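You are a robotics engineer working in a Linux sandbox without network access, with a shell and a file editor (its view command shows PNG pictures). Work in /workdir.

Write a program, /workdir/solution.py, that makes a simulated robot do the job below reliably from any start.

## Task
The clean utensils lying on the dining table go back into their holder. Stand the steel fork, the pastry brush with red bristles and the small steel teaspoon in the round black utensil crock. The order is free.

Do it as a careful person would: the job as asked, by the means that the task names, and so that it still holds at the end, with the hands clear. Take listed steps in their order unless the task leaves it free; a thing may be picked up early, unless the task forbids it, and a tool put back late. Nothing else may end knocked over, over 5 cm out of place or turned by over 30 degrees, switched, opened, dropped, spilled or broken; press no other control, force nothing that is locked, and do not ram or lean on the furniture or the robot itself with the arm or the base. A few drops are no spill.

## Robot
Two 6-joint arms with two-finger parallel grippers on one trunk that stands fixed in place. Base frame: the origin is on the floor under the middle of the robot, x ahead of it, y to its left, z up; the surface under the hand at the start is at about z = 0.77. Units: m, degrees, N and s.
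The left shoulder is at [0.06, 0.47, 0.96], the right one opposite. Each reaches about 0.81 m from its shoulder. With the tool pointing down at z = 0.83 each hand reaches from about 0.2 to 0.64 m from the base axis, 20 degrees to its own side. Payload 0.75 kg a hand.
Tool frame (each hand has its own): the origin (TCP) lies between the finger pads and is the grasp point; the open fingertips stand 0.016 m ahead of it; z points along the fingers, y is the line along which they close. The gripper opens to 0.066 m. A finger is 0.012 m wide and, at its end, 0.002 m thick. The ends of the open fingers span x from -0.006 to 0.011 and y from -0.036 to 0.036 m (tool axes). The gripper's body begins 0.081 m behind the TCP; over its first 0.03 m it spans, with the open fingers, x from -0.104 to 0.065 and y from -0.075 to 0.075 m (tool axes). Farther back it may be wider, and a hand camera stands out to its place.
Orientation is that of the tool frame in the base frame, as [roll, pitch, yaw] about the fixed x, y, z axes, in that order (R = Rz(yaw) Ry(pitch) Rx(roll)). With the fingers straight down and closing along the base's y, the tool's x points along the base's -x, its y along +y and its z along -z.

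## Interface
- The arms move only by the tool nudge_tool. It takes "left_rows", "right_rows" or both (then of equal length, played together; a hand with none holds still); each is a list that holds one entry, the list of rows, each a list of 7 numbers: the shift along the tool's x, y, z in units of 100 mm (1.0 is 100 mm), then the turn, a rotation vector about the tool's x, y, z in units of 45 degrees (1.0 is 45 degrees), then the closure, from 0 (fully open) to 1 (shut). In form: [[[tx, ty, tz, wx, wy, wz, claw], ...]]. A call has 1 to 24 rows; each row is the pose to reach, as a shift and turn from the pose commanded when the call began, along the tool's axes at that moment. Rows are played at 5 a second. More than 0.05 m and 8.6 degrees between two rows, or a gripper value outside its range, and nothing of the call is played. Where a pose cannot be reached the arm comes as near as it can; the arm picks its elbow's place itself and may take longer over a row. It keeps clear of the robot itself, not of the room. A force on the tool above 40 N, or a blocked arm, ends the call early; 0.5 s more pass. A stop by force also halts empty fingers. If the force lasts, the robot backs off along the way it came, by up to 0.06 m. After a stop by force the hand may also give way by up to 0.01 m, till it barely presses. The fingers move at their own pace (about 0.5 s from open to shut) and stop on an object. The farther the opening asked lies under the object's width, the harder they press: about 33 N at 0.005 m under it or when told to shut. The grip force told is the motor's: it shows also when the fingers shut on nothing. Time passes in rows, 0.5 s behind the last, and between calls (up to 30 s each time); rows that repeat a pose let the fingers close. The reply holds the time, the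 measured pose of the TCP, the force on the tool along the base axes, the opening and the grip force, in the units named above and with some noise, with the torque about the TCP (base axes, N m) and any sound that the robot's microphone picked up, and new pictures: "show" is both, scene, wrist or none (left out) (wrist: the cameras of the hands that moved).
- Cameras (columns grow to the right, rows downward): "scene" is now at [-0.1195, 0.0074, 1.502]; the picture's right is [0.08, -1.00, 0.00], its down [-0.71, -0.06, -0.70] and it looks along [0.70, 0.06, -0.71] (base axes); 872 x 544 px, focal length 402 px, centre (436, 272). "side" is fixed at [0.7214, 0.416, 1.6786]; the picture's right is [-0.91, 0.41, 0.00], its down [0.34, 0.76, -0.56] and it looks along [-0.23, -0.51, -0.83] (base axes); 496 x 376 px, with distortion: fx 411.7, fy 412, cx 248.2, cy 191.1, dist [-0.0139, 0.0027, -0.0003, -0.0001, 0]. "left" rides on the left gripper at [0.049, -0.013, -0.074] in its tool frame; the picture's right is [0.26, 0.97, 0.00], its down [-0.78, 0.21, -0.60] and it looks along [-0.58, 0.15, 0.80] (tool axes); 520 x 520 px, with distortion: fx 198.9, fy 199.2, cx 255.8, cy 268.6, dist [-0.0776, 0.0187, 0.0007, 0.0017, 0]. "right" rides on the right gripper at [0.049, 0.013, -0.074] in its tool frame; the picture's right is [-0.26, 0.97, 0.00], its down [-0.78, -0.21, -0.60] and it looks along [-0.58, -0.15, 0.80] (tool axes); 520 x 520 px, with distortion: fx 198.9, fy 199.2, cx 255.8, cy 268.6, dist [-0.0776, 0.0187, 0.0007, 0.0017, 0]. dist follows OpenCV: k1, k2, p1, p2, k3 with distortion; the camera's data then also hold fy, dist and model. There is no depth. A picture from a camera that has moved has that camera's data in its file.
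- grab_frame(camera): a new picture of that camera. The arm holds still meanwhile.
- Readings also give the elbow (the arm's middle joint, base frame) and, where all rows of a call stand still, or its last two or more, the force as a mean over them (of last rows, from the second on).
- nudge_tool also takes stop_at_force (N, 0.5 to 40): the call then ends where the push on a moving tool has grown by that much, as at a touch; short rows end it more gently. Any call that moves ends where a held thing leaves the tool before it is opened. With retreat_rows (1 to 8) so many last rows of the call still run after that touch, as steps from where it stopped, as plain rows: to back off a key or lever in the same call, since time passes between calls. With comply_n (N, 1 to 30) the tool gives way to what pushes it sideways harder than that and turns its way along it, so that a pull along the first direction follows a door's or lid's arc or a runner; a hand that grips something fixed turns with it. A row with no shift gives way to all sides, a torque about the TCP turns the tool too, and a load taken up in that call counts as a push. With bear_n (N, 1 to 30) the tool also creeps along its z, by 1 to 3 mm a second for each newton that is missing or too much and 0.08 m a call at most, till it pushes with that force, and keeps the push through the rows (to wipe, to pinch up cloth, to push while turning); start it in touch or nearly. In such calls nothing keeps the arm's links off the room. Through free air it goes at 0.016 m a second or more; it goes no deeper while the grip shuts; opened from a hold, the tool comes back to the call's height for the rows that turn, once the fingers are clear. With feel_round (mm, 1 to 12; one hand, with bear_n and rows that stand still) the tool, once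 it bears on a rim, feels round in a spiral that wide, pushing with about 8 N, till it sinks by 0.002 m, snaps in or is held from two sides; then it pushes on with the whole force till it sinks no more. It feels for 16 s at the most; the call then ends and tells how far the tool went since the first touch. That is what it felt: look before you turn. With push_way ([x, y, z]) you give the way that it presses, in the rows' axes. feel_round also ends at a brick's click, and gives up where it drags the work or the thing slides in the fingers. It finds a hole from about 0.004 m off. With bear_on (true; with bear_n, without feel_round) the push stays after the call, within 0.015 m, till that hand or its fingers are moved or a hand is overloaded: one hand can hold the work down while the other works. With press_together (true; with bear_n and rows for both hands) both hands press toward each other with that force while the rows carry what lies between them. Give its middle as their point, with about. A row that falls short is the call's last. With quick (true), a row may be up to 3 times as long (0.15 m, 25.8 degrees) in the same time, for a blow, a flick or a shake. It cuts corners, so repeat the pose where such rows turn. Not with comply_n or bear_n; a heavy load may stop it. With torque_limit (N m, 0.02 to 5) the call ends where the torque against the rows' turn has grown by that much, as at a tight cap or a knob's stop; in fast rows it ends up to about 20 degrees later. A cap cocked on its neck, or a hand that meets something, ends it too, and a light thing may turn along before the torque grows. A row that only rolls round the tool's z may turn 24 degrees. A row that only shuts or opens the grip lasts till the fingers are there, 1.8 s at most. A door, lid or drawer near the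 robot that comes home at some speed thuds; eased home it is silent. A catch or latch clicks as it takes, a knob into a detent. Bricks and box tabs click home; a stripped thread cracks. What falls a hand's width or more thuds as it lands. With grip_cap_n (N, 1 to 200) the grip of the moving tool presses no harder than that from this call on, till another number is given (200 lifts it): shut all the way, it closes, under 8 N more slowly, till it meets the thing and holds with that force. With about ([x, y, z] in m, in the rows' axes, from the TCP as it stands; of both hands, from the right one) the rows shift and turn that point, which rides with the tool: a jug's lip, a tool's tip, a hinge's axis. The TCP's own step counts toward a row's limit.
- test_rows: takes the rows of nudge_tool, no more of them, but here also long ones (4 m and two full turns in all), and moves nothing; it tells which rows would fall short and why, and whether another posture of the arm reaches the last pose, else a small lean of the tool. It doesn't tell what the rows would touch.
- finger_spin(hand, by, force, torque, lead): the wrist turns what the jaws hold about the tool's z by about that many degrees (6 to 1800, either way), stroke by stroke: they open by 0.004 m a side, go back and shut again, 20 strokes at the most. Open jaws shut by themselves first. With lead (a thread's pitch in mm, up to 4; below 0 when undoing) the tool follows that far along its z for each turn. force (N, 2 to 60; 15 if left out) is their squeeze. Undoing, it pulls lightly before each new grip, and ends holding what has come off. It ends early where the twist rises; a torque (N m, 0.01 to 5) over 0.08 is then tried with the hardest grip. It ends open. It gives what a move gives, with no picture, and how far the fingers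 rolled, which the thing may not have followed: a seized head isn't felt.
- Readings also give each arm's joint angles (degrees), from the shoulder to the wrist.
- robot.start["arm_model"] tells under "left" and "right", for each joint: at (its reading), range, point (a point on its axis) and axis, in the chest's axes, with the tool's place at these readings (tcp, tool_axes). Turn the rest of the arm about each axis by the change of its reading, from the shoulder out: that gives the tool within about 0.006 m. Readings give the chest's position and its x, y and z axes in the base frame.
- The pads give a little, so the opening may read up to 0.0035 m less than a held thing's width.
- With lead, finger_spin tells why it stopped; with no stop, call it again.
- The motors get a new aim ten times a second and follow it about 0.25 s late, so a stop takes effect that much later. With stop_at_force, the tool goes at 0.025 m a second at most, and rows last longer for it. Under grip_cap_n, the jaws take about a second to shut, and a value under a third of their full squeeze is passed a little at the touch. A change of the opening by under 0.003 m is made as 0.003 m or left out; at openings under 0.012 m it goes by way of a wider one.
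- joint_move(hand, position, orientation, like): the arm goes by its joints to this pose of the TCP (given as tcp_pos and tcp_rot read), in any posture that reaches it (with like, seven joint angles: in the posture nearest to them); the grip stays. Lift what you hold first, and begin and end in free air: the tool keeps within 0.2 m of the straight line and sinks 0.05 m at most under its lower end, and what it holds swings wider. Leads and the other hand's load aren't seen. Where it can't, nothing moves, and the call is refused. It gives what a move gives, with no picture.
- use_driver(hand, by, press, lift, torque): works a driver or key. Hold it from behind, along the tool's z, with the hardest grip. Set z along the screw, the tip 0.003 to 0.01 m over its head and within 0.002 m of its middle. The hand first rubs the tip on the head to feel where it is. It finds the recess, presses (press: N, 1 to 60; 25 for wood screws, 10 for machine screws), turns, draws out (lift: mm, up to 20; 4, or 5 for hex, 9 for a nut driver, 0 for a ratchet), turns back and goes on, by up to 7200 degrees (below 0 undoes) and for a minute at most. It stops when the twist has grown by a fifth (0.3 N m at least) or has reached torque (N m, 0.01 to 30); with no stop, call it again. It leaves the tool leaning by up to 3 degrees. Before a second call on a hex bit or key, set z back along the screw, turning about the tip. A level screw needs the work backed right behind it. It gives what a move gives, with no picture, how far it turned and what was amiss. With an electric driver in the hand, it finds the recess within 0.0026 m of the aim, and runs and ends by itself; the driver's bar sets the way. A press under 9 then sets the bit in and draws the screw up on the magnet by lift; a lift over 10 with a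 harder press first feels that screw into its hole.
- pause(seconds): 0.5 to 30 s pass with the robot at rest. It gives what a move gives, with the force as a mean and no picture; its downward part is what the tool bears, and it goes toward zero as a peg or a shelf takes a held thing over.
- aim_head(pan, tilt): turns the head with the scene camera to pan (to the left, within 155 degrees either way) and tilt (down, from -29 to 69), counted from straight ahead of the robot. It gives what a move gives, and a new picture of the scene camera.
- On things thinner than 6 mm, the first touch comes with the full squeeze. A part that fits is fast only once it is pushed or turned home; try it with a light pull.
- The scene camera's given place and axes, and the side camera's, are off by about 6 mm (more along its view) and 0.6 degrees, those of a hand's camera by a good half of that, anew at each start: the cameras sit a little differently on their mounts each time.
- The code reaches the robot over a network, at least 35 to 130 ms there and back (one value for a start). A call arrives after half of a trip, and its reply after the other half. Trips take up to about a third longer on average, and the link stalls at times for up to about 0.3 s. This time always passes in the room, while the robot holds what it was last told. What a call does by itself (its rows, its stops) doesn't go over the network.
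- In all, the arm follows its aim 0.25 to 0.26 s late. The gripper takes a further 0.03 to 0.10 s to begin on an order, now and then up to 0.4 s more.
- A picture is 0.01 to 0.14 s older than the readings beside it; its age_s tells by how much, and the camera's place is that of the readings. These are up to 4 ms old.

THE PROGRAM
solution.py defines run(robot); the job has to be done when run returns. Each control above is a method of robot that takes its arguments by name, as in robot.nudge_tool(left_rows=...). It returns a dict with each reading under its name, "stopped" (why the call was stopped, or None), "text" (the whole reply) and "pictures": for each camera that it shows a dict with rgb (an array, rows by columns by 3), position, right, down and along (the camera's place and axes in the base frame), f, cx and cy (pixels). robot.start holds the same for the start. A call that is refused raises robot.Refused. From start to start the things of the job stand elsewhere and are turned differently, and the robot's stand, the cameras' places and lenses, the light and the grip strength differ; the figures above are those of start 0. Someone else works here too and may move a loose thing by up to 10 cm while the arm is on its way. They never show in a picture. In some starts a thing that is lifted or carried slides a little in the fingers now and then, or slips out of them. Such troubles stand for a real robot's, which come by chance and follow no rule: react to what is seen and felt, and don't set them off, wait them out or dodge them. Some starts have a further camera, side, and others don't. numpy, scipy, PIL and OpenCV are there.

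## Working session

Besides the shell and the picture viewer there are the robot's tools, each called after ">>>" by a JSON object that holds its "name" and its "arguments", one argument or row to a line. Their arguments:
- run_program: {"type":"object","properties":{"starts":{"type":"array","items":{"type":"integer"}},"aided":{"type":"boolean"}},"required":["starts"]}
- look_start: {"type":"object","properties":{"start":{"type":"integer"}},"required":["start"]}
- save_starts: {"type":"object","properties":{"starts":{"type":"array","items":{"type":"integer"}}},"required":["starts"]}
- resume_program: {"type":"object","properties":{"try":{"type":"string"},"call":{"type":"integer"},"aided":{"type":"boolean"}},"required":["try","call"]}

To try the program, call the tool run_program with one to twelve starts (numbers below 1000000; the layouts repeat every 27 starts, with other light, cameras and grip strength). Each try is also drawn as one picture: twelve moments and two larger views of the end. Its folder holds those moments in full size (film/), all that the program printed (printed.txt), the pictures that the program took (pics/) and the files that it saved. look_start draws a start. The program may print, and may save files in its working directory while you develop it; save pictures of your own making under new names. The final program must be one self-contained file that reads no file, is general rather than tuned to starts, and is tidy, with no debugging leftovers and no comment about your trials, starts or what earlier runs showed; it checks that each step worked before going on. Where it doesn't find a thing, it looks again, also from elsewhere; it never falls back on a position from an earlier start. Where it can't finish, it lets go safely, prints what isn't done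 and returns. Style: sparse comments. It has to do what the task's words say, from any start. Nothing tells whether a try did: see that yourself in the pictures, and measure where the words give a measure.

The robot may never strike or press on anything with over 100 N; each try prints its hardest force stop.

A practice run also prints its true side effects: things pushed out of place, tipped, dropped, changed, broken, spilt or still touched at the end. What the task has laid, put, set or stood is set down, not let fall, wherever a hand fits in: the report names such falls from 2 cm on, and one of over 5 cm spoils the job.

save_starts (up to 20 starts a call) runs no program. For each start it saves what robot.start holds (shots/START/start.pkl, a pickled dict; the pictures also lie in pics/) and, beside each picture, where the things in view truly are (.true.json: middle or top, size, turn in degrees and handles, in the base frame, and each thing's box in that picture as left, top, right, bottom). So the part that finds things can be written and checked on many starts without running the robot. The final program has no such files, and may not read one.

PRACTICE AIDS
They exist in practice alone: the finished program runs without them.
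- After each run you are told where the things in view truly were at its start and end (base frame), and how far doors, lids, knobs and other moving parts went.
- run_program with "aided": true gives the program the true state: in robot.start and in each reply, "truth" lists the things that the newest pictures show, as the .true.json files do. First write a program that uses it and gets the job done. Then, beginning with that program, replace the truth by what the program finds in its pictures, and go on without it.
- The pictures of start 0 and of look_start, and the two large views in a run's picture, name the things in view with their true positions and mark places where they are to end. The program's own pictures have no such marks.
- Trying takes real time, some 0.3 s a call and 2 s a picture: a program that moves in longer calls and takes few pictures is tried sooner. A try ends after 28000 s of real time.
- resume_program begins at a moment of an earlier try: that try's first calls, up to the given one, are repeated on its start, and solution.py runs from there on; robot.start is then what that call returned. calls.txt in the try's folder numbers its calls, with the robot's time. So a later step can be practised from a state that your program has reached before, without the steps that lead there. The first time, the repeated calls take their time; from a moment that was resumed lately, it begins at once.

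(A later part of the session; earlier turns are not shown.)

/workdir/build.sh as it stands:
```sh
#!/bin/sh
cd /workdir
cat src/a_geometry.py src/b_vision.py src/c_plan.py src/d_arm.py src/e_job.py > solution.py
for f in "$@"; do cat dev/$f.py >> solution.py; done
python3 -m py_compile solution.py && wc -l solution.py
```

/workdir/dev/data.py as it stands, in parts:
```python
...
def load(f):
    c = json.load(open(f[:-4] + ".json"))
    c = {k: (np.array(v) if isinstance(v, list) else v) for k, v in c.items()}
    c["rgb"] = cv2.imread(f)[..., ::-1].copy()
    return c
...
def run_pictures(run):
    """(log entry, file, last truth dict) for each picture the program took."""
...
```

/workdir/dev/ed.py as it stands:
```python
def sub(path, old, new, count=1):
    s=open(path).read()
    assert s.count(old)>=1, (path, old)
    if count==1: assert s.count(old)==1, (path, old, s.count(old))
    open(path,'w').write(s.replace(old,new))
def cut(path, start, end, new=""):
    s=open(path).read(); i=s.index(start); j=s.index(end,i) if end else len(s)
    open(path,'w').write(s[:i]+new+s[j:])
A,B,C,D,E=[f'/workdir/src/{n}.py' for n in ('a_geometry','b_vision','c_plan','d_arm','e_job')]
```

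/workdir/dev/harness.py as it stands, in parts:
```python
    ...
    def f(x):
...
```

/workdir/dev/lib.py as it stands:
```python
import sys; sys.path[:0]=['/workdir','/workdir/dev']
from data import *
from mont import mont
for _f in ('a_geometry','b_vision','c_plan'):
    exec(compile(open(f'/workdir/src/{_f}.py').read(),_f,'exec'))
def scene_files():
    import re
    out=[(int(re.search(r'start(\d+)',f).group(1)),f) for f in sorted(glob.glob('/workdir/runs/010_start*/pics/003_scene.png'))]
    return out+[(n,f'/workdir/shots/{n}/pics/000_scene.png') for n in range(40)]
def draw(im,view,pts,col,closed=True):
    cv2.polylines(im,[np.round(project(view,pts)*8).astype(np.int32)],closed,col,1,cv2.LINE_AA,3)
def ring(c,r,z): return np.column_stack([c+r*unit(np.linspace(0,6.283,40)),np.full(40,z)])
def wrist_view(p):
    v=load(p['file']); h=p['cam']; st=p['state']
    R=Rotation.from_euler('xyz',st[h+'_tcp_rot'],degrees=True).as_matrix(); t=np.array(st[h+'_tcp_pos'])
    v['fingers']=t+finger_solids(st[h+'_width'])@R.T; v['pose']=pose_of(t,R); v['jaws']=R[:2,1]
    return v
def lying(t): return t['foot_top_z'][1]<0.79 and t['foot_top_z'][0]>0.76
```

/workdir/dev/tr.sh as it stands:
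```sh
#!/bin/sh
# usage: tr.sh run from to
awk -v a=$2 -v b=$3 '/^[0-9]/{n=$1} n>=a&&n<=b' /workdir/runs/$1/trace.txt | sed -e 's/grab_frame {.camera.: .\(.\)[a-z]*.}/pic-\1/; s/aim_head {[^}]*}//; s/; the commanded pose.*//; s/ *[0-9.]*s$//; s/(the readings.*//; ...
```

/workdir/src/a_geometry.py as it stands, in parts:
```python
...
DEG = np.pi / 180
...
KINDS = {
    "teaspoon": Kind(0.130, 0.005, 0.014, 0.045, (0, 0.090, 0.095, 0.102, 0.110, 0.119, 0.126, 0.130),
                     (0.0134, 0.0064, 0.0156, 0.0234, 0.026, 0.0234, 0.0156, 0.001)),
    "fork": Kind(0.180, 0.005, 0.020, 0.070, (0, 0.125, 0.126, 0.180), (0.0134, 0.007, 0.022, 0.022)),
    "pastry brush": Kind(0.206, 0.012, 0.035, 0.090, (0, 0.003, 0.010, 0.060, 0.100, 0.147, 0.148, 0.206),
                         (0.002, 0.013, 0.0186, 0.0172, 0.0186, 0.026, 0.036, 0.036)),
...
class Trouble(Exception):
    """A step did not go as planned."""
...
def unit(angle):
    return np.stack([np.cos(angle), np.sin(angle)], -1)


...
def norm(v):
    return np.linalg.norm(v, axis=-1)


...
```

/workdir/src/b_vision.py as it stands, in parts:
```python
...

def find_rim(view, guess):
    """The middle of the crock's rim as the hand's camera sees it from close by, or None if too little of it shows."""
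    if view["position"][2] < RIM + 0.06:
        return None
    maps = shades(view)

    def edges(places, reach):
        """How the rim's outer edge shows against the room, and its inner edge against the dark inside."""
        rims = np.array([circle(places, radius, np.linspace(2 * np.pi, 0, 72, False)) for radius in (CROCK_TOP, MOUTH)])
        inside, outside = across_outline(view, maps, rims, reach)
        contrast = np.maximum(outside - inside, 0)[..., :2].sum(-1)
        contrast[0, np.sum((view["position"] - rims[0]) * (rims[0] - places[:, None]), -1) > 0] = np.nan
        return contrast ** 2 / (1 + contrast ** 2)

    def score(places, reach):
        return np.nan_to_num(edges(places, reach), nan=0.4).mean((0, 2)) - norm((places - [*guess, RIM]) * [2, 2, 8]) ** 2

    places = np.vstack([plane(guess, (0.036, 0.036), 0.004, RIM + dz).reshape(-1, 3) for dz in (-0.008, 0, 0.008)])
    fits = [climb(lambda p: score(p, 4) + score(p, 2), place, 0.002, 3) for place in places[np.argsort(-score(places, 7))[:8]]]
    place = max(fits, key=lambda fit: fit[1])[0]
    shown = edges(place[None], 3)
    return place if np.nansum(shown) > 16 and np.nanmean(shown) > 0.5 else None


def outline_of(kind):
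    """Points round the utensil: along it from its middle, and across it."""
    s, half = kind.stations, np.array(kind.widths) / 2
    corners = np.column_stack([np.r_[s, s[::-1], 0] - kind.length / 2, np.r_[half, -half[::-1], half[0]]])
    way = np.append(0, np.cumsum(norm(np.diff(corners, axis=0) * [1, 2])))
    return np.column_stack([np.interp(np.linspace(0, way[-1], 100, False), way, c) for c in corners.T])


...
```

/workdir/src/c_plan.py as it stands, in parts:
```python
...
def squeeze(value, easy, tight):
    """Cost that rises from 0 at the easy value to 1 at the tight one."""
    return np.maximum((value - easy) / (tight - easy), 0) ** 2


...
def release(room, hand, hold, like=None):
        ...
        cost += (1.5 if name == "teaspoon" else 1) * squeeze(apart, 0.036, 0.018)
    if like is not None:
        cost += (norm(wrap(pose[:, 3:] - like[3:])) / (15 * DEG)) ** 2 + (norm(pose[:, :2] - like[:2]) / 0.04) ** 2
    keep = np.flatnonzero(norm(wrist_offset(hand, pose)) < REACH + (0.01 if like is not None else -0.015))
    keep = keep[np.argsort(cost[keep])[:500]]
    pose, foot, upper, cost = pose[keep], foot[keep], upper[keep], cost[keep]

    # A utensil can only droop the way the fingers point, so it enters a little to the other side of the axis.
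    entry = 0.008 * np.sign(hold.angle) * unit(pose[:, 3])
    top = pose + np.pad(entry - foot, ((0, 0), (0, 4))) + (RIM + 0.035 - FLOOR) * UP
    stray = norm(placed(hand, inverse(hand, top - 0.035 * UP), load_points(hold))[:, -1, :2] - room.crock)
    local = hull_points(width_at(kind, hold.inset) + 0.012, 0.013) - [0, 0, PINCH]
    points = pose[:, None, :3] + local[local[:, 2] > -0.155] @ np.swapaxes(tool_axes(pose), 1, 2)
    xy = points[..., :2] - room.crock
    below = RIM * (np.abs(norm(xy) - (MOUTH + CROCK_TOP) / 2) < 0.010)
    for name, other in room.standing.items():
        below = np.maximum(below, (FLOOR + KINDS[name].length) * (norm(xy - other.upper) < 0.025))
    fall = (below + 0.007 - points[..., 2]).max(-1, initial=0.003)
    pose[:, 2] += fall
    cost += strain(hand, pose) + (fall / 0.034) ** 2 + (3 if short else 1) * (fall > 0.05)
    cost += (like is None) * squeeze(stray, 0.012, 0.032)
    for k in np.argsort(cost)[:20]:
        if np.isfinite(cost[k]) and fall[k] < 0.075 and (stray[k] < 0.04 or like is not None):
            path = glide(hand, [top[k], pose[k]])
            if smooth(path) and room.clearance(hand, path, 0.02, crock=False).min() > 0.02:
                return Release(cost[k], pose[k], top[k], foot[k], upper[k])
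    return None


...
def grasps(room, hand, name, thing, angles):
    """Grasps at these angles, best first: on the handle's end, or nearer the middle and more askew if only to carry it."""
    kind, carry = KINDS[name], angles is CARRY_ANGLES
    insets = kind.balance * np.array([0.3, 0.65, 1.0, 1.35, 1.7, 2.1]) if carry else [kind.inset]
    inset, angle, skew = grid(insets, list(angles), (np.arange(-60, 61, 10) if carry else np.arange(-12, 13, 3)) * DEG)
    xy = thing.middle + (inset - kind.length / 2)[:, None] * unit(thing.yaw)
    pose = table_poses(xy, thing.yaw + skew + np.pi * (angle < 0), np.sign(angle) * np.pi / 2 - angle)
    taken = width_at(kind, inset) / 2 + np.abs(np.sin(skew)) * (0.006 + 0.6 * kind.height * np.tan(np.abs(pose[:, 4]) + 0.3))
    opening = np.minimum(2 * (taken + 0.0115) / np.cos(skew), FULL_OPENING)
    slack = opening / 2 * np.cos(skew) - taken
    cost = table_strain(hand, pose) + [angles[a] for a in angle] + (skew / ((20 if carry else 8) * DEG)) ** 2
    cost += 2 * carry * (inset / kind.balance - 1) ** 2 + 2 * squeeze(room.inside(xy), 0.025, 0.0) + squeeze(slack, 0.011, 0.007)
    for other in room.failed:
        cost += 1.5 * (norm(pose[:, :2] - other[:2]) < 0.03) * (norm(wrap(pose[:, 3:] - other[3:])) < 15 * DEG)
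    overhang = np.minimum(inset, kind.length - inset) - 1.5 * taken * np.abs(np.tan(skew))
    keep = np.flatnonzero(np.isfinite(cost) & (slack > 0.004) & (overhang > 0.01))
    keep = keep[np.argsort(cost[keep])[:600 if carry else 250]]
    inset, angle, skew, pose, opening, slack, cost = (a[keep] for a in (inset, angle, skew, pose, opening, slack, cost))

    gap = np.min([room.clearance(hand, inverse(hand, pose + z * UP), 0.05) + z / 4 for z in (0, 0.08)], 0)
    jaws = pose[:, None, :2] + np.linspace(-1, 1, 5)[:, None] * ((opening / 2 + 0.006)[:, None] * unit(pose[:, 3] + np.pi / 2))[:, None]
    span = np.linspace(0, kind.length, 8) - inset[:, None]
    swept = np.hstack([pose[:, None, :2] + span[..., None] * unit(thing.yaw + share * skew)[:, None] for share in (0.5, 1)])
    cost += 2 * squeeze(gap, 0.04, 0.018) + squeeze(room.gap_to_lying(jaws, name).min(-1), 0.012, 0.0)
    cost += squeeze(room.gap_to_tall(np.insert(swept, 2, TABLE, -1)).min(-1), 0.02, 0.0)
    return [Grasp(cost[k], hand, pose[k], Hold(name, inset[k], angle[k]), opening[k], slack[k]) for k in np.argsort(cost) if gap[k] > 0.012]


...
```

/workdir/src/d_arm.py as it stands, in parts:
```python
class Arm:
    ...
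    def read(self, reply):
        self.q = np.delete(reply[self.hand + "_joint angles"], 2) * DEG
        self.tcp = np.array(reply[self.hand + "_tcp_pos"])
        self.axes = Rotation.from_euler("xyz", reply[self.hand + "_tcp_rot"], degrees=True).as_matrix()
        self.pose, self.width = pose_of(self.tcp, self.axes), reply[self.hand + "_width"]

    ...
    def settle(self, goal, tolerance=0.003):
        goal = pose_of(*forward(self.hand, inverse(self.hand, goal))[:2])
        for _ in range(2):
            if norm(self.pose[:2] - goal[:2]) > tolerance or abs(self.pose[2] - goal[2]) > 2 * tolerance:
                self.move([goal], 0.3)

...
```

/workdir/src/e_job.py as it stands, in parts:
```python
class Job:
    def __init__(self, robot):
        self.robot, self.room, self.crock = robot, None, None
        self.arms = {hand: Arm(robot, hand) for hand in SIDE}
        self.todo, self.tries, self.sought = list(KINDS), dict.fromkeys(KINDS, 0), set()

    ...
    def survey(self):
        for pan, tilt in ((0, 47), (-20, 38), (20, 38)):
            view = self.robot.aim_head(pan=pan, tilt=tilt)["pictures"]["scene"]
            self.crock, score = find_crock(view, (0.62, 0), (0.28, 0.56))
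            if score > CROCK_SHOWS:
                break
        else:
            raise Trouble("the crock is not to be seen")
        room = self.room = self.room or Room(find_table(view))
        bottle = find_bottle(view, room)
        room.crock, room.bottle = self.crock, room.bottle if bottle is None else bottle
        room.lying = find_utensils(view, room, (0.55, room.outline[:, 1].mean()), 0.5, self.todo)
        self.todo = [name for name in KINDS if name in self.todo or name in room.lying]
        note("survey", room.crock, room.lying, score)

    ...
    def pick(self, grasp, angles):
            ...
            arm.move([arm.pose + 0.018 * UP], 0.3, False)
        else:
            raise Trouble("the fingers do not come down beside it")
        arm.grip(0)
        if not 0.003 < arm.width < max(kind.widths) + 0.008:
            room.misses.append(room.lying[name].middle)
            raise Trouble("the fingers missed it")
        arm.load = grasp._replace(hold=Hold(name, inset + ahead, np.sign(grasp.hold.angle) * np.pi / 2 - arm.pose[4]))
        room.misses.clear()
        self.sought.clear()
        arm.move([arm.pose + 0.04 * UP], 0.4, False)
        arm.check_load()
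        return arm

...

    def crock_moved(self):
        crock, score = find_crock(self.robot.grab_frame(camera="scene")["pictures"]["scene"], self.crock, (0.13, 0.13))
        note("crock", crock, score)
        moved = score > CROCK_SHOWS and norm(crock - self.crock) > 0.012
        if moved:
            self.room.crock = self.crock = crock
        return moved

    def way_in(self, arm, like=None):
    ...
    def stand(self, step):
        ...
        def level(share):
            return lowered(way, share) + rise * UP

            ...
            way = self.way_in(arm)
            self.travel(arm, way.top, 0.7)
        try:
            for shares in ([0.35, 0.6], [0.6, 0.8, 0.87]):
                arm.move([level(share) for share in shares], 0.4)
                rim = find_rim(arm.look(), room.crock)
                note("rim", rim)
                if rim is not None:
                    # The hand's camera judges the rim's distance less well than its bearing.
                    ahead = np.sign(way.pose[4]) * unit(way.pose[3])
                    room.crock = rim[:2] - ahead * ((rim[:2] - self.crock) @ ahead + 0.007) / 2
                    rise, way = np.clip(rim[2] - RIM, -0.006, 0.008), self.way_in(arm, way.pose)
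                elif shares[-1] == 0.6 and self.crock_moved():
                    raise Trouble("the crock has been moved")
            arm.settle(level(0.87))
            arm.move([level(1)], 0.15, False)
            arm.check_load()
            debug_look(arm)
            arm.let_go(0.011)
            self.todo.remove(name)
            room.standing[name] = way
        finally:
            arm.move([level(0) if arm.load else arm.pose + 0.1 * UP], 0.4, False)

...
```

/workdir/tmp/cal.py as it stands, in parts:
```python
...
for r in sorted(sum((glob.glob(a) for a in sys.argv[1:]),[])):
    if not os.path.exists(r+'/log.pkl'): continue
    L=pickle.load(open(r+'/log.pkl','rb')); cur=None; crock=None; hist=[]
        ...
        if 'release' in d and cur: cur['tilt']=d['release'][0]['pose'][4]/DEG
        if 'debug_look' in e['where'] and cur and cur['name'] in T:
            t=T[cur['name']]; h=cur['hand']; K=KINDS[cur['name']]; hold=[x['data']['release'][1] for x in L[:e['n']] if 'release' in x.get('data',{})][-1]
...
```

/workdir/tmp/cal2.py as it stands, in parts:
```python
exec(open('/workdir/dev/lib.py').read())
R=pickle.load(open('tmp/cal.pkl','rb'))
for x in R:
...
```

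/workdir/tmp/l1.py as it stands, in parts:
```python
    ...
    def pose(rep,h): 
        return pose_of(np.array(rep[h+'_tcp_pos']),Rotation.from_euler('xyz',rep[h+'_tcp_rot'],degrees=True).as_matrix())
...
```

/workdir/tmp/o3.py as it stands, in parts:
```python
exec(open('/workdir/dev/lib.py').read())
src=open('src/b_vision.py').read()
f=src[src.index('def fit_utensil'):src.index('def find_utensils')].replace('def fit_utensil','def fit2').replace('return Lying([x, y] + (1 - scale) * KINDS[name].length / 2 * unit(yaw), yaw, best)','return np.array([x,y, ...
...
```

```bash
cd /workdir && cat > tmp/cal3.py <<'F'
exec(open('/workdir/dev/lib.py').read())
import inspect,os
src=open('src/b_vision.py').read(); i=src.index('def find_rim'); j=src.index('def outline_of')
exec(src[i:j].replace("return place if np.nansum(shown) > 16 and np.nanmean(shown) > 0.5 else None","return place,np.nansum(shown),np.nanmean(shown),shown"))
R=pickle.load(open('tmp/cal.pkl','rb')); out=[]
def prior(x,k=0.7): return x['sc']-k*np.median([np.clip(o,-.02,.02) for h,o in x['hist']],0)-[0.004,0]
for r in sorted(glob.glob('runs/024*')+glob.glob('runs/029*')+glob.glob('runs/03[01]*')):
    P=run_pictures(r); L=pickle.load(open(r+'/log.pkl','rb'))
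    for k,p in enumerate(P):
        if 'debug_look' not in p['where']: continue
        hold=[e['data']['release'][1] for e in L[:p['n']] if 'release' in e.get('data',{})][-1]
        X=[x for x in R if x['run']==r[-3:] and x['name']==hold['name']]
        if not X or r[-3:] in ('319',): continue
        x=X[-1]; looks=[q for q in P[:k] if 'rim' in q.get('data',{})][-2:]
        for i,q in enumerate(looks):
            v=wrist_view(q); f=find_rim(v,prior(x))
            if f is None: continue
            truth=x['true']+x['handerr']; ah=np.sign(v['pose'][4])*unit(v['pose'][3]); Bm=np.array([ah,[-ah[1],ah[0]]])
            out.append(dict(i=i,tilt=v['pose'][4]/DEG,sum=f[1],mean=f[2],err=Bm@(f[0][:2]-truth),perr=Bm@(prior(x)-truth),z=f[0][2],run=r[-3:],n=q['n'],name=hold['name']))
pickle.dump(out,open('tmp/cal3.pkl','wb'))
F
python3 tmp/cal3.py; cat > tmp/cal4.py <<'F'
import pickle,numpy as np
O=pickle.load(open('tmp/cal3.pkl','rb'))
def show(t,S):
    if not S: return
    a=np.array([o['err'] for o in S])*1e3; p=np.array([o['perr'] for o in S])*1e3
    print('%-22s n%3d rim mean %s sd %s max %.0f | prior mean %s sd %s'%(t,len(a),a.mean(0).round(1),a.std(0).round(1),np.linalg.norm(a,axis=1).max(),p.mean(0).round(1),p.std(0).round(1)),'| fused',[np.sqrt(((w*a+(1-w)*p)**2).sum(1).mean()).round(1) for w in (0,.3,.5,.7,1)])
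for lo,hi in ((0,10),(10,16),(16,22),(22,30),(30,45),(45,200)):
    show('sum %d-%d neg'%(lo,hi),[o for o in O if lo<=o['sum']<hi and o['tilt']<0 and o['mean']>0.5]); show('sum %d-%d pos'%(lo,hi),[o for o in O if lo<=o['sum']<hi and o['tilt']>0 and o['mean']>0.5])
show('low mean',[o for o in O if o['mean']<=0.5])
F
python3 tmp/cal4.py
```

```text
sum 0-10 neg           n 25 rim mean [ 0.1 -2.7] sd [13.6 12.2] max 56 | prior mean [ 2.2 -1.7] sd [6.6 9.6] | fused [np.float64(12.0), np.float64(11.8), np.float64(12.9), np.float64(14.7), np.float64(18.5)]
sum 10-16 neg          n  6 rim mean [16.5  4.1] sd [14.1 11.4] max 45 | prior mean [ 0.7 -0.2] sd [4.2 8.1] | fused [np.float64(9.1), np.float64(10.7), np.float64(14.1), np.float64(18.1), np.float64(24.8)]
sum 16-22 neg          n  7 rim mean [11.8  2.6] sd [10.5 10. ] max 40 | prior mean [ 5.1 -3.4] sd [6.6 8. ] | fused [np.float64(12.0), np.float64(10.3), np.float64(11.3), np.float64(13.8), np.float64(18.9)]
sum 22-30 neg          n 28 rim mean [11.   4.2] sd [ 9.2 15.2] max 71 | prior mean [3.5 1.7] sd [6.5 7.9] | fused [np.float64(10.9), np.float64(10.8), np.float64(12.9), np.float64(15.9), np.float64(21.3)]
sum 30-45 neg          n 38 rim mean [ 7.2 -0.6] sd [6.2 4.6] max 31 | prior mean [2.7 0.7] sd [4.1 6.4] | fused [np.float64(8.1), np.float64(7.3), np.float64(7.6), np.float64(8.5), np.float64(10.6)]
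sum 45-200 neg         n 29 rim mean [4.9 0.5] sd [9.3 5.2] max 30 | prior mean [ 0.6 -4.4] sd [ 7.2 10.6] | fused [np.float64(13.6), np.float64(10.9), np.float64(10.0), np.float64(10.0), np.float64(11.7)]
sum 45-200 pos         n 15 rim mean [2.8 0.7] sd [7.6 9.9] max 27 | prior mean [-2.  -0.6] sd [5.7 6. ] | fused [np.float64(8.5), np.float64(7.9), np.float64(8.6), np.float64(9.9), np.float64(12.8)]
low mean               n 19 rim mean [ 1.8 -3.3] sd [15.2 15.1] max 45 | prior mean [-3.  -0.4] sd [4.9 9. ] | fused [np.float64(10.6), np.float64(10.8), np.float64(13.0), np.float64(16.1), np.float64(21.8)]<string>:22: RuntimeWarning: Mean of empty slice
```

```bash
cd /workdir && mkdir -p old/v018 && cp src/* old/v018/ && python3 - <<'F'
exec(open('/workdir/dev/ed.py').read())
sub(B,"np.nansum(shown) > 16","np.nansum(shown) > 30")
sub(C,"entry = 0.008 * np.sign(hold.angle)","entry = (0.008 if short else 0.018) * np.sign(hold.angle)")
sub(C,"squeeze(stray, 0.012, 0.032)","squeeze(stray, 0.021, 0.036)")
sub(C,"(stray[k] < 0.04 or","(stray[k] < 0.042 or")
sub(C,"""    for other in room.failed:
        cost += 1.5 * (norm(pose[:, :2]""","""    if name == "fork" and not carry:
        # Steeply tilted fingertips hold too little of the thin handle to keep its weight from turning it.
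        cost += 2 * squeeze(np.abs(pose[:, 4]), 14 * DEG, 25 * DEG)
    for other in room.failed:
        cost += 1.5 * (norm(pose[:, :2]""")
sub(E,"self.robot, self.room, self.crock = robot, None, None","self.robot, self.room, self.crock, self.surveyed, self.offsets = robot, None, None, {}, []")
sub(E,"        self.todo = [name for name in KINDS if name in self.todo or name in room.lying]\n","        self.surveyed = dict(room.lying)\n        self.todo = [name for name in KINDS if name in self.todo or name in room.lying]\n")
sub(E,"""        room.misses.clear()
""","""        if name in self.surveyed:
            self.offsets.append(np.clip(room.lying[name].middle - self.surveyed[name].middle, -0.02, 0.02))
        room.misses.clear()
""")
sub(E,'''    def crock_moved(self):''','''    def crock_for_hand(self):
        """The crock's place, corrected by how the head's camera has misjudged the utensils picked so far."""
        return self.crock + [-0.005, 0] + 0.7 * np.median(self.offsets or [[0, 0]], 0)

    def crock_moved(self):''')
sub(E,"            self.room.crock = self.crock = crock\n","            self.crock = crock\n            self.room.crock = self.crock_for_hand()\n")
sub(E,"        room.crock = self.crock\n        name, way","        room.crock = self.crock_for_hand()\n        name, way")
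cut(E,"                    # The hand's camera judges","                    rise, way =","""                    ahead = np.sign(way.pose[4]) * unit(way.pose[3])
                    room.crock = (self.crock_for_hand() + rim[:2] - 0.007 * ahead) / 2
""")
sub(E,"""            arm.settle(level(0.87))
""","""            arm.settle(level(0.87))
            if arm.pose[2] > level(0.87)[2] + 0.0075:
                raise Trouble("it catches on the crock")
""")
F
./build.sh harness; python3 tmp/p2.py $(seq 0 26) > tmp/p2.out; grep -c "TROUBLE\|NO PLAN" tmp/p2.out; grep "^  fo" tmp/p2.out | sed 's/\[[0-9.]*s //g; s/ r0\.[0-9]*//g; s/->([^)]*)//; s/ q\[.*//; s/sk[-0-9]* in[0-9]*//g' | cut -c1-150
```

```text
1278 solution.py
0
  fo r c6.2/1.6 t-30 b120  ] r c2.1/2.1 t-15 b-75 ] rel c2.1 wall131 th84 lam9 off28 fall26 reach0.555
  fo r c3.4/0.0 t0 b-90  ] r c1.3/1.3 t15 b75 ] rel c1.2 wall61 th-62 lam13 off22 fall19 reach0.555
  fo r c4.5/0.2 t-25 b115  ] r c2.1/2.1 t15 b75 ] rel c2.0 wall-131 th-84 lam-9 off28 fall26 reach0.560
  fo r c6.5/1.8 t35 b-125  ] r c1.2/1.2 t15 b75 ] rel c1.1 wall-75 th-62 lam13 off22 fall19 reach0.538
  fo r c2.5/2.5 t-10 b-80 ] rel c2.4 wall-129 th89 lam9 off28 fall30 reach0.554
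  fo l c8.5/4.7 t-30 b120  ] r c1.1/1.1 t15 b75 ] rel c1.1 wall71 th-62 lam13 off22 fall19 reach0.508
  fo r c1.4/1.4 t15 b75 ] rel c1.3 wall50 th-62 lam13 off22 fall19 reach0.564
  fo r c1.2/1.2 t15 b75 ] rel c1.1 wall-54 th-62 lam13 off22 fall19 reach0.456
  fo r c2.0/2.0 t5 b85 ] rel c2.0 wall-46 th-76 lam9 off22 fall22 reach0.575
  fo r c1.3/1.3 t15 b75 ] rel c1.3 wall50 th-62 lam13 off22 fall19 reach0.563
  fo r c1.2/1.2 t15 b75 ] rel c1.1 wall7 th-62 lam13 off22 fall19 reach0.421
  fo l c8.0/3.2 t-30 b120  ] l c2.1/2.1 t-15 b-75 ] rel c2.0 wall155 th84 lam9 off28 fall26 reach0.562
  fo l c3.1/3.1 t-10 b-80 ] rel c2.6 wall-135 th89 lam9 off28 fall30 reach0.557
  fo r c6.0/1.8 t-30 b120  ] r c1.5/1.5 t15 b75 ] rel c1.1 wall53 th-62 lam13 off22 fall19 reach0.447
  fo r c4.4/4.4 t15 b75 ] rel c1.1 wall52 th-62 lam13 off22 fall19 reach0.422
  fo r c1.7/1.7 t10 b80 ] rel c1.5 wall-18 th-71 lam9 off22 fall17 reach0.372
  fo r c1.8/1.8 t15 b75 ] rel c1.8 wall-46 th-66 lam9 off22 fall12 reach0.571
  fo r c1.3/1.3 t15 b75 ] rel c1.2 wall50 th-62 lam13 off22 fall19 reach0.554
  fo l c5.5/1.5 t-25 b115  ] r c1.3/1.3 t15 b75 ] rel c1.1 wall65 th-62 lam13 off22 fall19 reach0.549
  fo r c1.8/1.8 t15 b75 ] rel c1.1 wall-52 th-62 lam13 off22 fall19 reach0.418
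  fo l c8.7/3.5 t35 b-125  ] r c1.1/1.1 t15 b75 ] rel c1.1 wall79 th-62 lam13 off22 fall19 reach0.535
  fo r c4.4/0.4 t-30 b120  ] r c1.4/1.4 t15 b75 ] rel c1.3 wall-50 th-62 lam13 off22 fall19 reach0.564
  fo r c1.2/1.2 t15 b75 ] rel c1.1 wall7 th-62 lam13 off22 fall19 reach0.410
  fo r c1.9/1.9 t15 b75 ] rel c1.5 wall47 th-66 lam9 off22 fall12 reach0.555
  fo [rake] l c5.9/1.2 t-30 b120  ] r c1.7/1.7 t10 b80 ] rel c1.7 wall49 th-71 lam9 off22 fall17 reach0.561
  fo r c1.2/1.2 t15 b75 ] rel c1.1 wall6 th-62 lam13 off22 fall19 reach0.398
  fo r c1.2/1.2 t15 b75 ] rel c1.1 wall52 th-62 lam13 off22 fall19 reach0.427
```

```bash
cd /workdir && python3 - <<'F'
exec(open('/workdir/dev/ed.py').read())
sub(E,"""        if name in self.surveyed:
            self.offsets.append(np.clip(room.lying[name].middle - self.surveyed[name].middle, -0.02, 0.02))
""","""        if name in self.surveyed and norm(offset := thing.middle - self.surveyed[name].middle) < 0.03:
            self.offsets.append(offset)
""")
F
./build.sh harness; dev/tr.sh 031_start299 100 160 | grep "# plan\|# sight\|# refit\|# survey" | cut -c1-150
```

```text
1278 solution.py
# survey [ 0.7705 -0.23 ] {pa(0.608 0.088 y39 s0.55)} 0.6027
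# plan 6.4665 r c6.5 [0.5579 0.0472 0.7754 h39 t40] pa in35.0 b50 op41 sl12 None None
# sight (0.625 0.090 y36 s0.59)
# survey [ 0.7705 -0.23 ] {pa(0.609 0.089 y40 s0.55)} 0.6074
# plan 8.0482 r c8.0 [0.5588 0.0474 0.7754 h40 t40] pa in35.0 b50 op41 sl12 None None
# sight (0.625 0.090 y36 s0.59)
# survey [ 0.7705 -0.23 ] {pa(0.609 0.089 y40 s0.55)} 0.6103
# plan 9.5482 r c9.5 [0.5588 0.0474 0.7754 h40 t40] pa in35.0 b50 op41 sl12 None None
# sight (0.625 0.090 y36 s0.60)
# survey [ 0.7705 -0.23 ] {pa(0.609 0.089 y39 s0.55)} 0.6023
# plan 11.0391 l c5.3 [0.5774 0.0611 0.7751 h9 t35] pa in58.5 b55 op64 sl12 right None
# sight (0.636 0.088 y36 s0.53)
# refit l c7.2 [0.5772 0.0437 0.7751 h6 t35] pa in27.0 b55 op65 sl12
# refit l c6.4 [0.5857 0.0504 0.7751 h6 t35] pa in58.5 b55 op64 sl12
# survey [ 0.7705 -0.23 ] {pa(0.525 0.015 y3 s0.60)} 0.6061
# plan 2.8264 r c2.8 [0.4603 0.0113 0.7747 h-177 t-30] pa in35.0 b-60 op41 sl12 None None
```

>>> {"name": "run_program", "arguments": {
  "starts": [324,326,328,332,335,336,340,342,345,348,329,338],
  "aided": true
}}

```text
start 324: the program ran to its end; ended at 290 s after 139 calls; force stops 0; side effects: none; picture: runs/032_start324/film.png
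truly, at the start (base frame, m): teaspoon middle [0.548, 0.199, 0.772], turned 177.0 degrees; utensil crock middle [0.749, -0.179, 0.855], turned 138.0 degrees; pastry brush middle [0.493, 0.031, 0.776], turned 8.0 degrees; fork middle [0.585, -0.17, 0.772], turned -93.0 degrees
truly, at the end (base frame, m): teaspoon middle [0.75, -0.182, 0.8], turned 140.0 degrees; utensil crock middle [0.749, -0.179, 0.855], turned 138.0 degrees; pastry brush middle [0.699, -0.197, 0.877], turned 3.0 degrees; fork middle [0.732, -0.231, 0.864], turned 58.0 degrees
The teaspoon, the fork and the pastry brush stand in the crock.

start 326: the program ran to its end; ended at 481 s after 227 calls; force stops 0; side effects: none; picture: runs/032_start326/film.png
truly, at the start (base frame, m): teaspoon middle [0.43, 0.147, 0.772], turned 123.0 degrees; utensil crock middle [0.772, -0.229, 0.855], turned 94.0 degrees; pastry brush middle [0.622, 0.093, 0.776], turned 38.0 degrees; fork middle [0.503, -0.083, 0.772], turned 159.0 degrees
truly, at the end (base frame, m): teaspoon middle [0.722, -0.224, 0.838], turned 26.0 degrees; utensil crock middle [0.772, -0.229, 0.855], turned 94.0 degrees; pastry brush middle [0.73, -0.195, 0.876], turned -14.0 degrees; fork middle [0.77, -0.277, 0.862], turned 72.0 degrees
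teaspoon: stopped in row 8 (left hand): the held thing left the tool
teaspoon: it is no longer there
teaspoon: stopped in row 8 (right hand): the held thing left the tool
pastry brush: it cannot be taken as planned
pastry brush: it cannot be taken as planned
pastry brush: it cannot be taken as planned
The teaspoon, the fork and the pastry brush stand in the crock.

start 328: the program ran to its end; ended at 270 s after 130 calls; force stops 0; side effects: none; picture: runs/032_start328/film.png
truly, at the start (base frame, m): teaspoon middle [0.434, 0.233, 0.772], turned 73.0 degrees; utensil crock middle [0.609, -0.21, 0.855], turned -169.0 degrees; pastry brush middle [0.406, 0.087, 0.776], turned 167.0 degrees; fork middle [0.379, -0.147, 0.772], turned -148.0 degrees
truly, at the end (base frame, m): teaspoon middle [0.61, -0.167, 0.837], turned -106.0 degrees; utensil crock middle [0.609, -0.21, 0.855], turned -169.0 degrees; pastry brush middle [0.641, -0.232, 0.873], turned 179.0 degrees; fork middle [0.577, -0.251, 0.862], turned 101.0 degrees
The teaspoon, the fork and the pastry brush stand in the crock.

start 332: the program ran to its end; ended at 421 s after 205 calls; force stops 0; side effects: none; picture: runs/032_start332/film.png
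truly, at the start (base frame, m): teaspoon middle [0.579, 0.228, 0.772], turned -16.0 degrees; utensil crock middle [0.69, -0.077, 0.855], turned -67.0 degrees; pastry brush middle [0.551, 0.075, 0.776], turned -96.0 degrees; fork middle [0.457, -0.088, 0.772], turned 96.0 degrees
truly, at the end (base frame, m): teaspoon middle [0.719, -0.051, 0.836], turned -135.0 degrees; utensil crock middle [0.69, -0.078, 0.855], turned -67.0 degrees; pastry brush middle [0.643, -0.062, 0.875], turned -53.0 degrees; fork middle [0.726, -0.092, 0.86], turned -164.0 degrees
teaspoon: it is no longer there
teaspoon: the fingers missed it
teaspoon: the fingers missed it
pastry brush: it is no longer there
The teaspoon, the fork and the pastry brush stand in the crock.

start 335: the program ran to its end; ended at 302 s after 140 calls; force stops 0; side effects: none; picture: runs/032_start335/film.png
truly, at the start (base frame, m): teaspoon middle [0.409, 0.139, 0.772], turned -172.0 degrees; utensil crock middle [0.457, -0.147, 0.855], turned -90.0 degrees; pastry brush middle [0.442, 0.055, 0.776], turned -2.0 degrees; fork middle [0.46, -0.017, 0.772], turned 177.0 degrees
truly, at the end (base frame, m): teaspoon middle [0.487, -0.179, 0.836], turned 158.0 degrees; utensil crock middle [0.457, -0.147, 0.855], turned -90.0 degrees; pastry brush middle [0.439, -0.107, 0.875], turned -97.0 degrees; fork middle [0.493, -0.153, 0.86], turned 140.0 degrees
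The teaspoon, the fork and the pastry brush stand in the crock.

start 336: the program ran to its end; ended at 216 s after 111 calls; force stops 1, the hardest at 40 N; side effects: none; picture: runs/032_start336/film.png
truly, at the start (base frame, m): teaspoon middle [0.686, 0.251, 0.772], turned 55.0 degrees; utensil crock middle [0.613, -0.056, 0.855], turned 168.0 degrees; pastry brush middle [0.49, 0.214, 0.776], turned -27.0 degrees; fork middle [0.41, 0.118, 0.772], turned -176.0 degrees
truly, at the end (base frame, m): teaspoon middle [0.634, -0.022, 0.836], turned -125.0 degrees; utensil crock middle [0.613, -0.056, 0.855], turned 168.0 degrees; pastry brush middle [0.586, -0.02, 0.874], turned -80.0 degrees; fork middle [0.564, -0.082, 0.863], turned -8.0 degrees
The teaspoon, the fork and the pastry brush stand in the crock.

start 340: the program ran to its end; ended at 306 s after 137 calls; force stops 0; side effects: none; picture: runs/032_start340/film.png
truly, at the start (base frame, m): teaspoon middle [0.486, 0.235, 0.772], turned 1.0 degrees; utensil crock middle [0.741, -0.221, 0.855], turned 22.0 degrees; pastry brush middle [0.678, 0.135, 0.776], turned 156.0 degrees; fork middle [0.453, 0.068, 0.772], turned 69.0 degrees
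truly, at the end (base frame, m): teaspoon middle [0.778, -0.207, 0.835], turned -144.0 degrees; utensil crock middle [0.741, -0.221, 0.855], turned 22.0 degrees; pastry brush middle [0.697, -0.243, 0.876], turned 62.0 degrees; fork middle [0.767, -0.254, 0.861], turned 177.0 degrees
The teaspoon, the fork and the pastry brush stand in the crock.

start 342: the program ran to its end; ended at 375 s after 173 calls; force stops 0; side effects: none; picture: runs/032_start342/film.png
truly, at the start (base frame, m): teaspoon middle [0.637, 0.18, 0.772], turned -58.0 degrees; utensil crock middle [0.572, -0.061, 0.855], turned -23.0 degrees; pastry brush middle [0.46, 0.149, 0.776], turned 16.0 degrees; fork middle [0.53, 0.076, 0.772], turned 180.0 degrees
truly, at the end (base frame, m): teaspoon middle [0.573, -0.021, 0.836], turned -102.0 degrees; utensil crock middle [0.572, -0.061, 0.855], turned -23.0 degrees; pastry brush middle [0.539, -0.03, 0.875], turned -70.0 degrees; fork middle [0.607, -0.097, 0.862], turned -165.0 degrees
teaspoon: it is no longer there
fork: the fingers missed it
The teaspoon, the fork and the pastry brush stand in the crock.

start 345: the program ran to its end; ended at 304 s after 143 calls; force stops 0; side effects: none; picture: runs/032_start345/film.png
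truly, at the start (base frame, m): teaspoon middle [0.624, 0.259, 0.772], turned -73.0 degrees; utensil crock middle [0.719, -0.249, 0.855], turned -88.0 degrees; pastry brush middle [0.466, 0.04, 0.776], turned 16.0 degrees; fork middle [0.549, -0.08, 0.772], turned 180.0 degrees
truly, at the end (base frame, m): teaspoon middle [0.739, -0.211, 0.837], turned -109.0 degrees; utensil crock middle [0.719, -0.249, 0.855], turned -88.0 degrees; pastry brush middle [0.722, -0.211, 0.873], turned -126.0 degrees; fork middle [0.751, -0.267, 0.86], turned -176.0 degrees
The teaspoon, the fork and the pastry brush stand in the crock.

start 348: the program ran to its end; ended at 576 s after 285 calls; force stops 0; side effects: none; picture: runs/032_start348/film.png
truly, at the start (base frame, m): teaspoon middle [0.533, 0.252, 0.772], turned -152.0 degrees; utensil crock middle [0.712, -0.169, 0.855], turned -20.0 degrees; pastry brush middle [0.488, 0.123, 0.776], turned -4.0 degrees; fork middle [0.649, 0.084, 0.772], turned 74.0 degrees
truly, at the end (base frame, m): teaspoon middle [0.754, -0.17, 0.837], turned -178.0 degrees; utensil crock middle [0.712, -0.169, 0.855], turned -20.0 degrees; pastry brush middle [0.666, -0.181, 0.876], turned -16.0 degrees; fork middle [0.71, -0.144, 0.864], turned -116.0 degrees
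teaspoon: it is no longer there
teaspoon: it is no longer there
teaspoon: stopped in row 8 (right hand): the held thing left the tool
fork: stopped in row 11 (left hand): the held thing left the tool
pastry brush: stopped in row 8 (right hand): the held thing left the tool
The teaspoon, the fork and the pastry brush stand in the crock.

start 329: the program ran to its end; ended at 401 s after 182 calls; force stops 0; side effects: none; picture: runs/032_start329/film.png
truly, at the start (base frame, m): teaspoon middle [0.657, 0.367, 0.772], turned -102.0 degrees; utensil crock middle [0.595, -0.196, 0.855], turned 104.0 degrees; pastry brush middle [0.434, 0.228, 0.776], turned 75.0 degrees; fork middle [0.639, 0.117, 0.772], turned -152.0 degrees
truly, at the end (base frame, m): teaspoon middle [0.627, -0.222, 0.836], turned 160.0 degrees; utensil crock middle [0.595, -0.196, 0.855], turned 104.0 degrees; pastry brush middle [0.6, -0.245, 0.875], turned 140.0 degrees; fork middle [0.572, -0.153, 0.861], turned -119.0 degrees
fork: the fingers missed it
The teaspoon, the fork and the pastry brush stand in the crock.

start 338: the program ran to its end; ended at 401 s after 196 calls; force stops 0; side effects: none; picture: runs/032_start338/film.png
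truly, at the start (base frame, m): teaspoon middle [0.528, 0.146, 0.772], turned -173.0 degrees; utensil crock middle [0.587, -0.323, 0.855], turned 159.0 degrees; pastry brush middle [0.433, -0.031, 0.776], turned -32.0 degrees; fork middle [0.594, -0.153, 0.772], turned 16.0 degrees
truly, at the end (base frame, m): teaspoon middle [0.589, -0.364, 0.836], turned 91.0 degrees; utensil crock middle [0.587, -0.323, 0.855], turned 159.0 degrees; pastry brush middle [0.609, -0.355, 0.873], turned 95.0 degrees; fork middle [0.596, -0.275, 0.862], turned -147.0 degrees
teaspoon: stopped in row 8 (left hand): the held thing left the tool
teaspoon: stopped in row 7 (left hand): the held thing left the tool
fork: stopped in row 8 (right hand): the held thing left the tool
The teaspoon, the fork and the pastry brush stand in the crock.
```

```bash
cd /workdir; ls; wc -l src/*; python3 dev/land.py te 'runs/032*'; python3 tmp/h1.py te 'runs/032*'
```

```text
__pycache__
build.sh
dev
mont.py
old
pics
runs
shots
solution.py
src
start0
summ.py
tmp
  183 src/a_geometry.py
  282 src/b_vision.py
  317 src/c_plan.py
  133 src/d_arm.py
  268 src/e_job.py
 1183 total
032_start324 b  60 fall 73 lean 18 foot [21 -2] upper r61 -> lean 69 dfoot [ 29 -27] upper [-53  35] end 69 ance>stand>let_go>grip
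032_start326 b -60 fall 77 lean 17 foot [20 -9] upper r58 -> lean 13 dfoot [17  6] upper [61 14] end 11 ance>stand>let_go>grip
032_start328 b  54 fall 21 lean 16 foot [12  8] upper r49 -> lean 17 dfoot [10  3] upper [61 11] end 17 ance>stand>let_go>grip
032_start329 b  55 fall 22 lean 17 foot [ 8 -7] upper r46 -> lean 21 dfoot [ 8 -6] upper [ 63 -10] end 21 ance>stand>let_go>grip
032_start332 b  75 fall 39 lean  8 foot [11  7] upper r30 -> lean 20 dfoot [4 2] upper [50 36] end 20 ance>stand>let_go>grip
032_start335 b  55 fall 27 lean 15 foot [11  1] upper r45 -> lean 20 dfoot [14 -1] upper [56 33] end 20 ance>stand>let_go>grip
032_start336 b  70 fall 53 lean 16 foot [8 3] upper r44 -> lean 20 dfoot [9 0] upper [62  2] end 20 ance>stand>let_go>grip
032_start338 b  54 fall 20 lean 15 foot [16 -2] upper r49 -> lean 19 dfoot [ 4 -1] upper [ 61 -14] end 19 ance>stand>let_go>grip
032_start340 b  70 fall 46 lean 18 foot [1 1] upper r41 -> lean 22 dfoot [ 13 -11] upper [63 -9] end 22 ance>stand>let_go>grip
032_start342 b  75 fall 38 lean 12 foot [17  7] upper r44 -> lean 19 dfoot [1 0] upper [60 10] end 19 ance>stand>let_go>grip
032_start345 b  70 fall 54 lean 11 foot [8 4] upper r33 -> lean 17 dfoot [15  6] upper [52 34] end 17 ance>stand>let_go>grip
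032_start348 b  75 fall 37 lean  7 foot [20 -7] upper r37 -> lean 17 dfoot [ 1 -1] upper [ 59 -16] end 17 ance>stand>let_go>grip
032_start324 r b  60 t -77 slant 17 true  18   1 | off 15 true  21  -1 | upper 53 true  61   2 064_right.png
032_start326 r b -60 t  77 slant 17 true  17   0 | off 15 true  20  -9 | upper 53 true  58  -9 116_right.png
032_start328 r b  54 t -37 slant 17 true  16   1 | off  9 true  12   8 | upper 48 true  48   9 063_right.png
032_start329 r b  55 t -38 slant 17 true  17   0 | off  9 true   8  -7 | upper 48 true  46  -6 066_right.png
032_start332 r b  75 t -62 slant 13 true   7  -4 | off  9 true  13  -0 | upper 39 true  28 -10 151_right.png
032_start335 r b  55 t -38 slant 17 true  15  -1 | off  9 true  11   0 | upper 47 true  45  -1 066_right.png
032_start336 r b  70 t -53 slant 17 true  16   0 | off  9 true   8   3 | upper 47 true  44   3 056_right.png
032_start338 r b  54 t -37 slant 17 true  15  -1 | off  9 true  15  -3 | upper 47 true  49  -5 110_right.png
032_start340 r b  70 t -57 slant 13 true  18   2 | off  9 true   1   1 | upper 39 true  41   5 063_right.png
032_start342 r b  75 t -62 slant 13 true  12  -0 | off  9 true  17   7 | upper 39 true  44   6 079_right.png
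032_start345 r b  70 t -57 slant 13 true  11  -2 | off  9 true   8   3 | upper 38 true  33  -2 068_right.png
032_start348 r b  75 t -62 slant 13 true   7   1 | off  9 true  21  -3 | upper 39 true  37  -1 140_right.png
```

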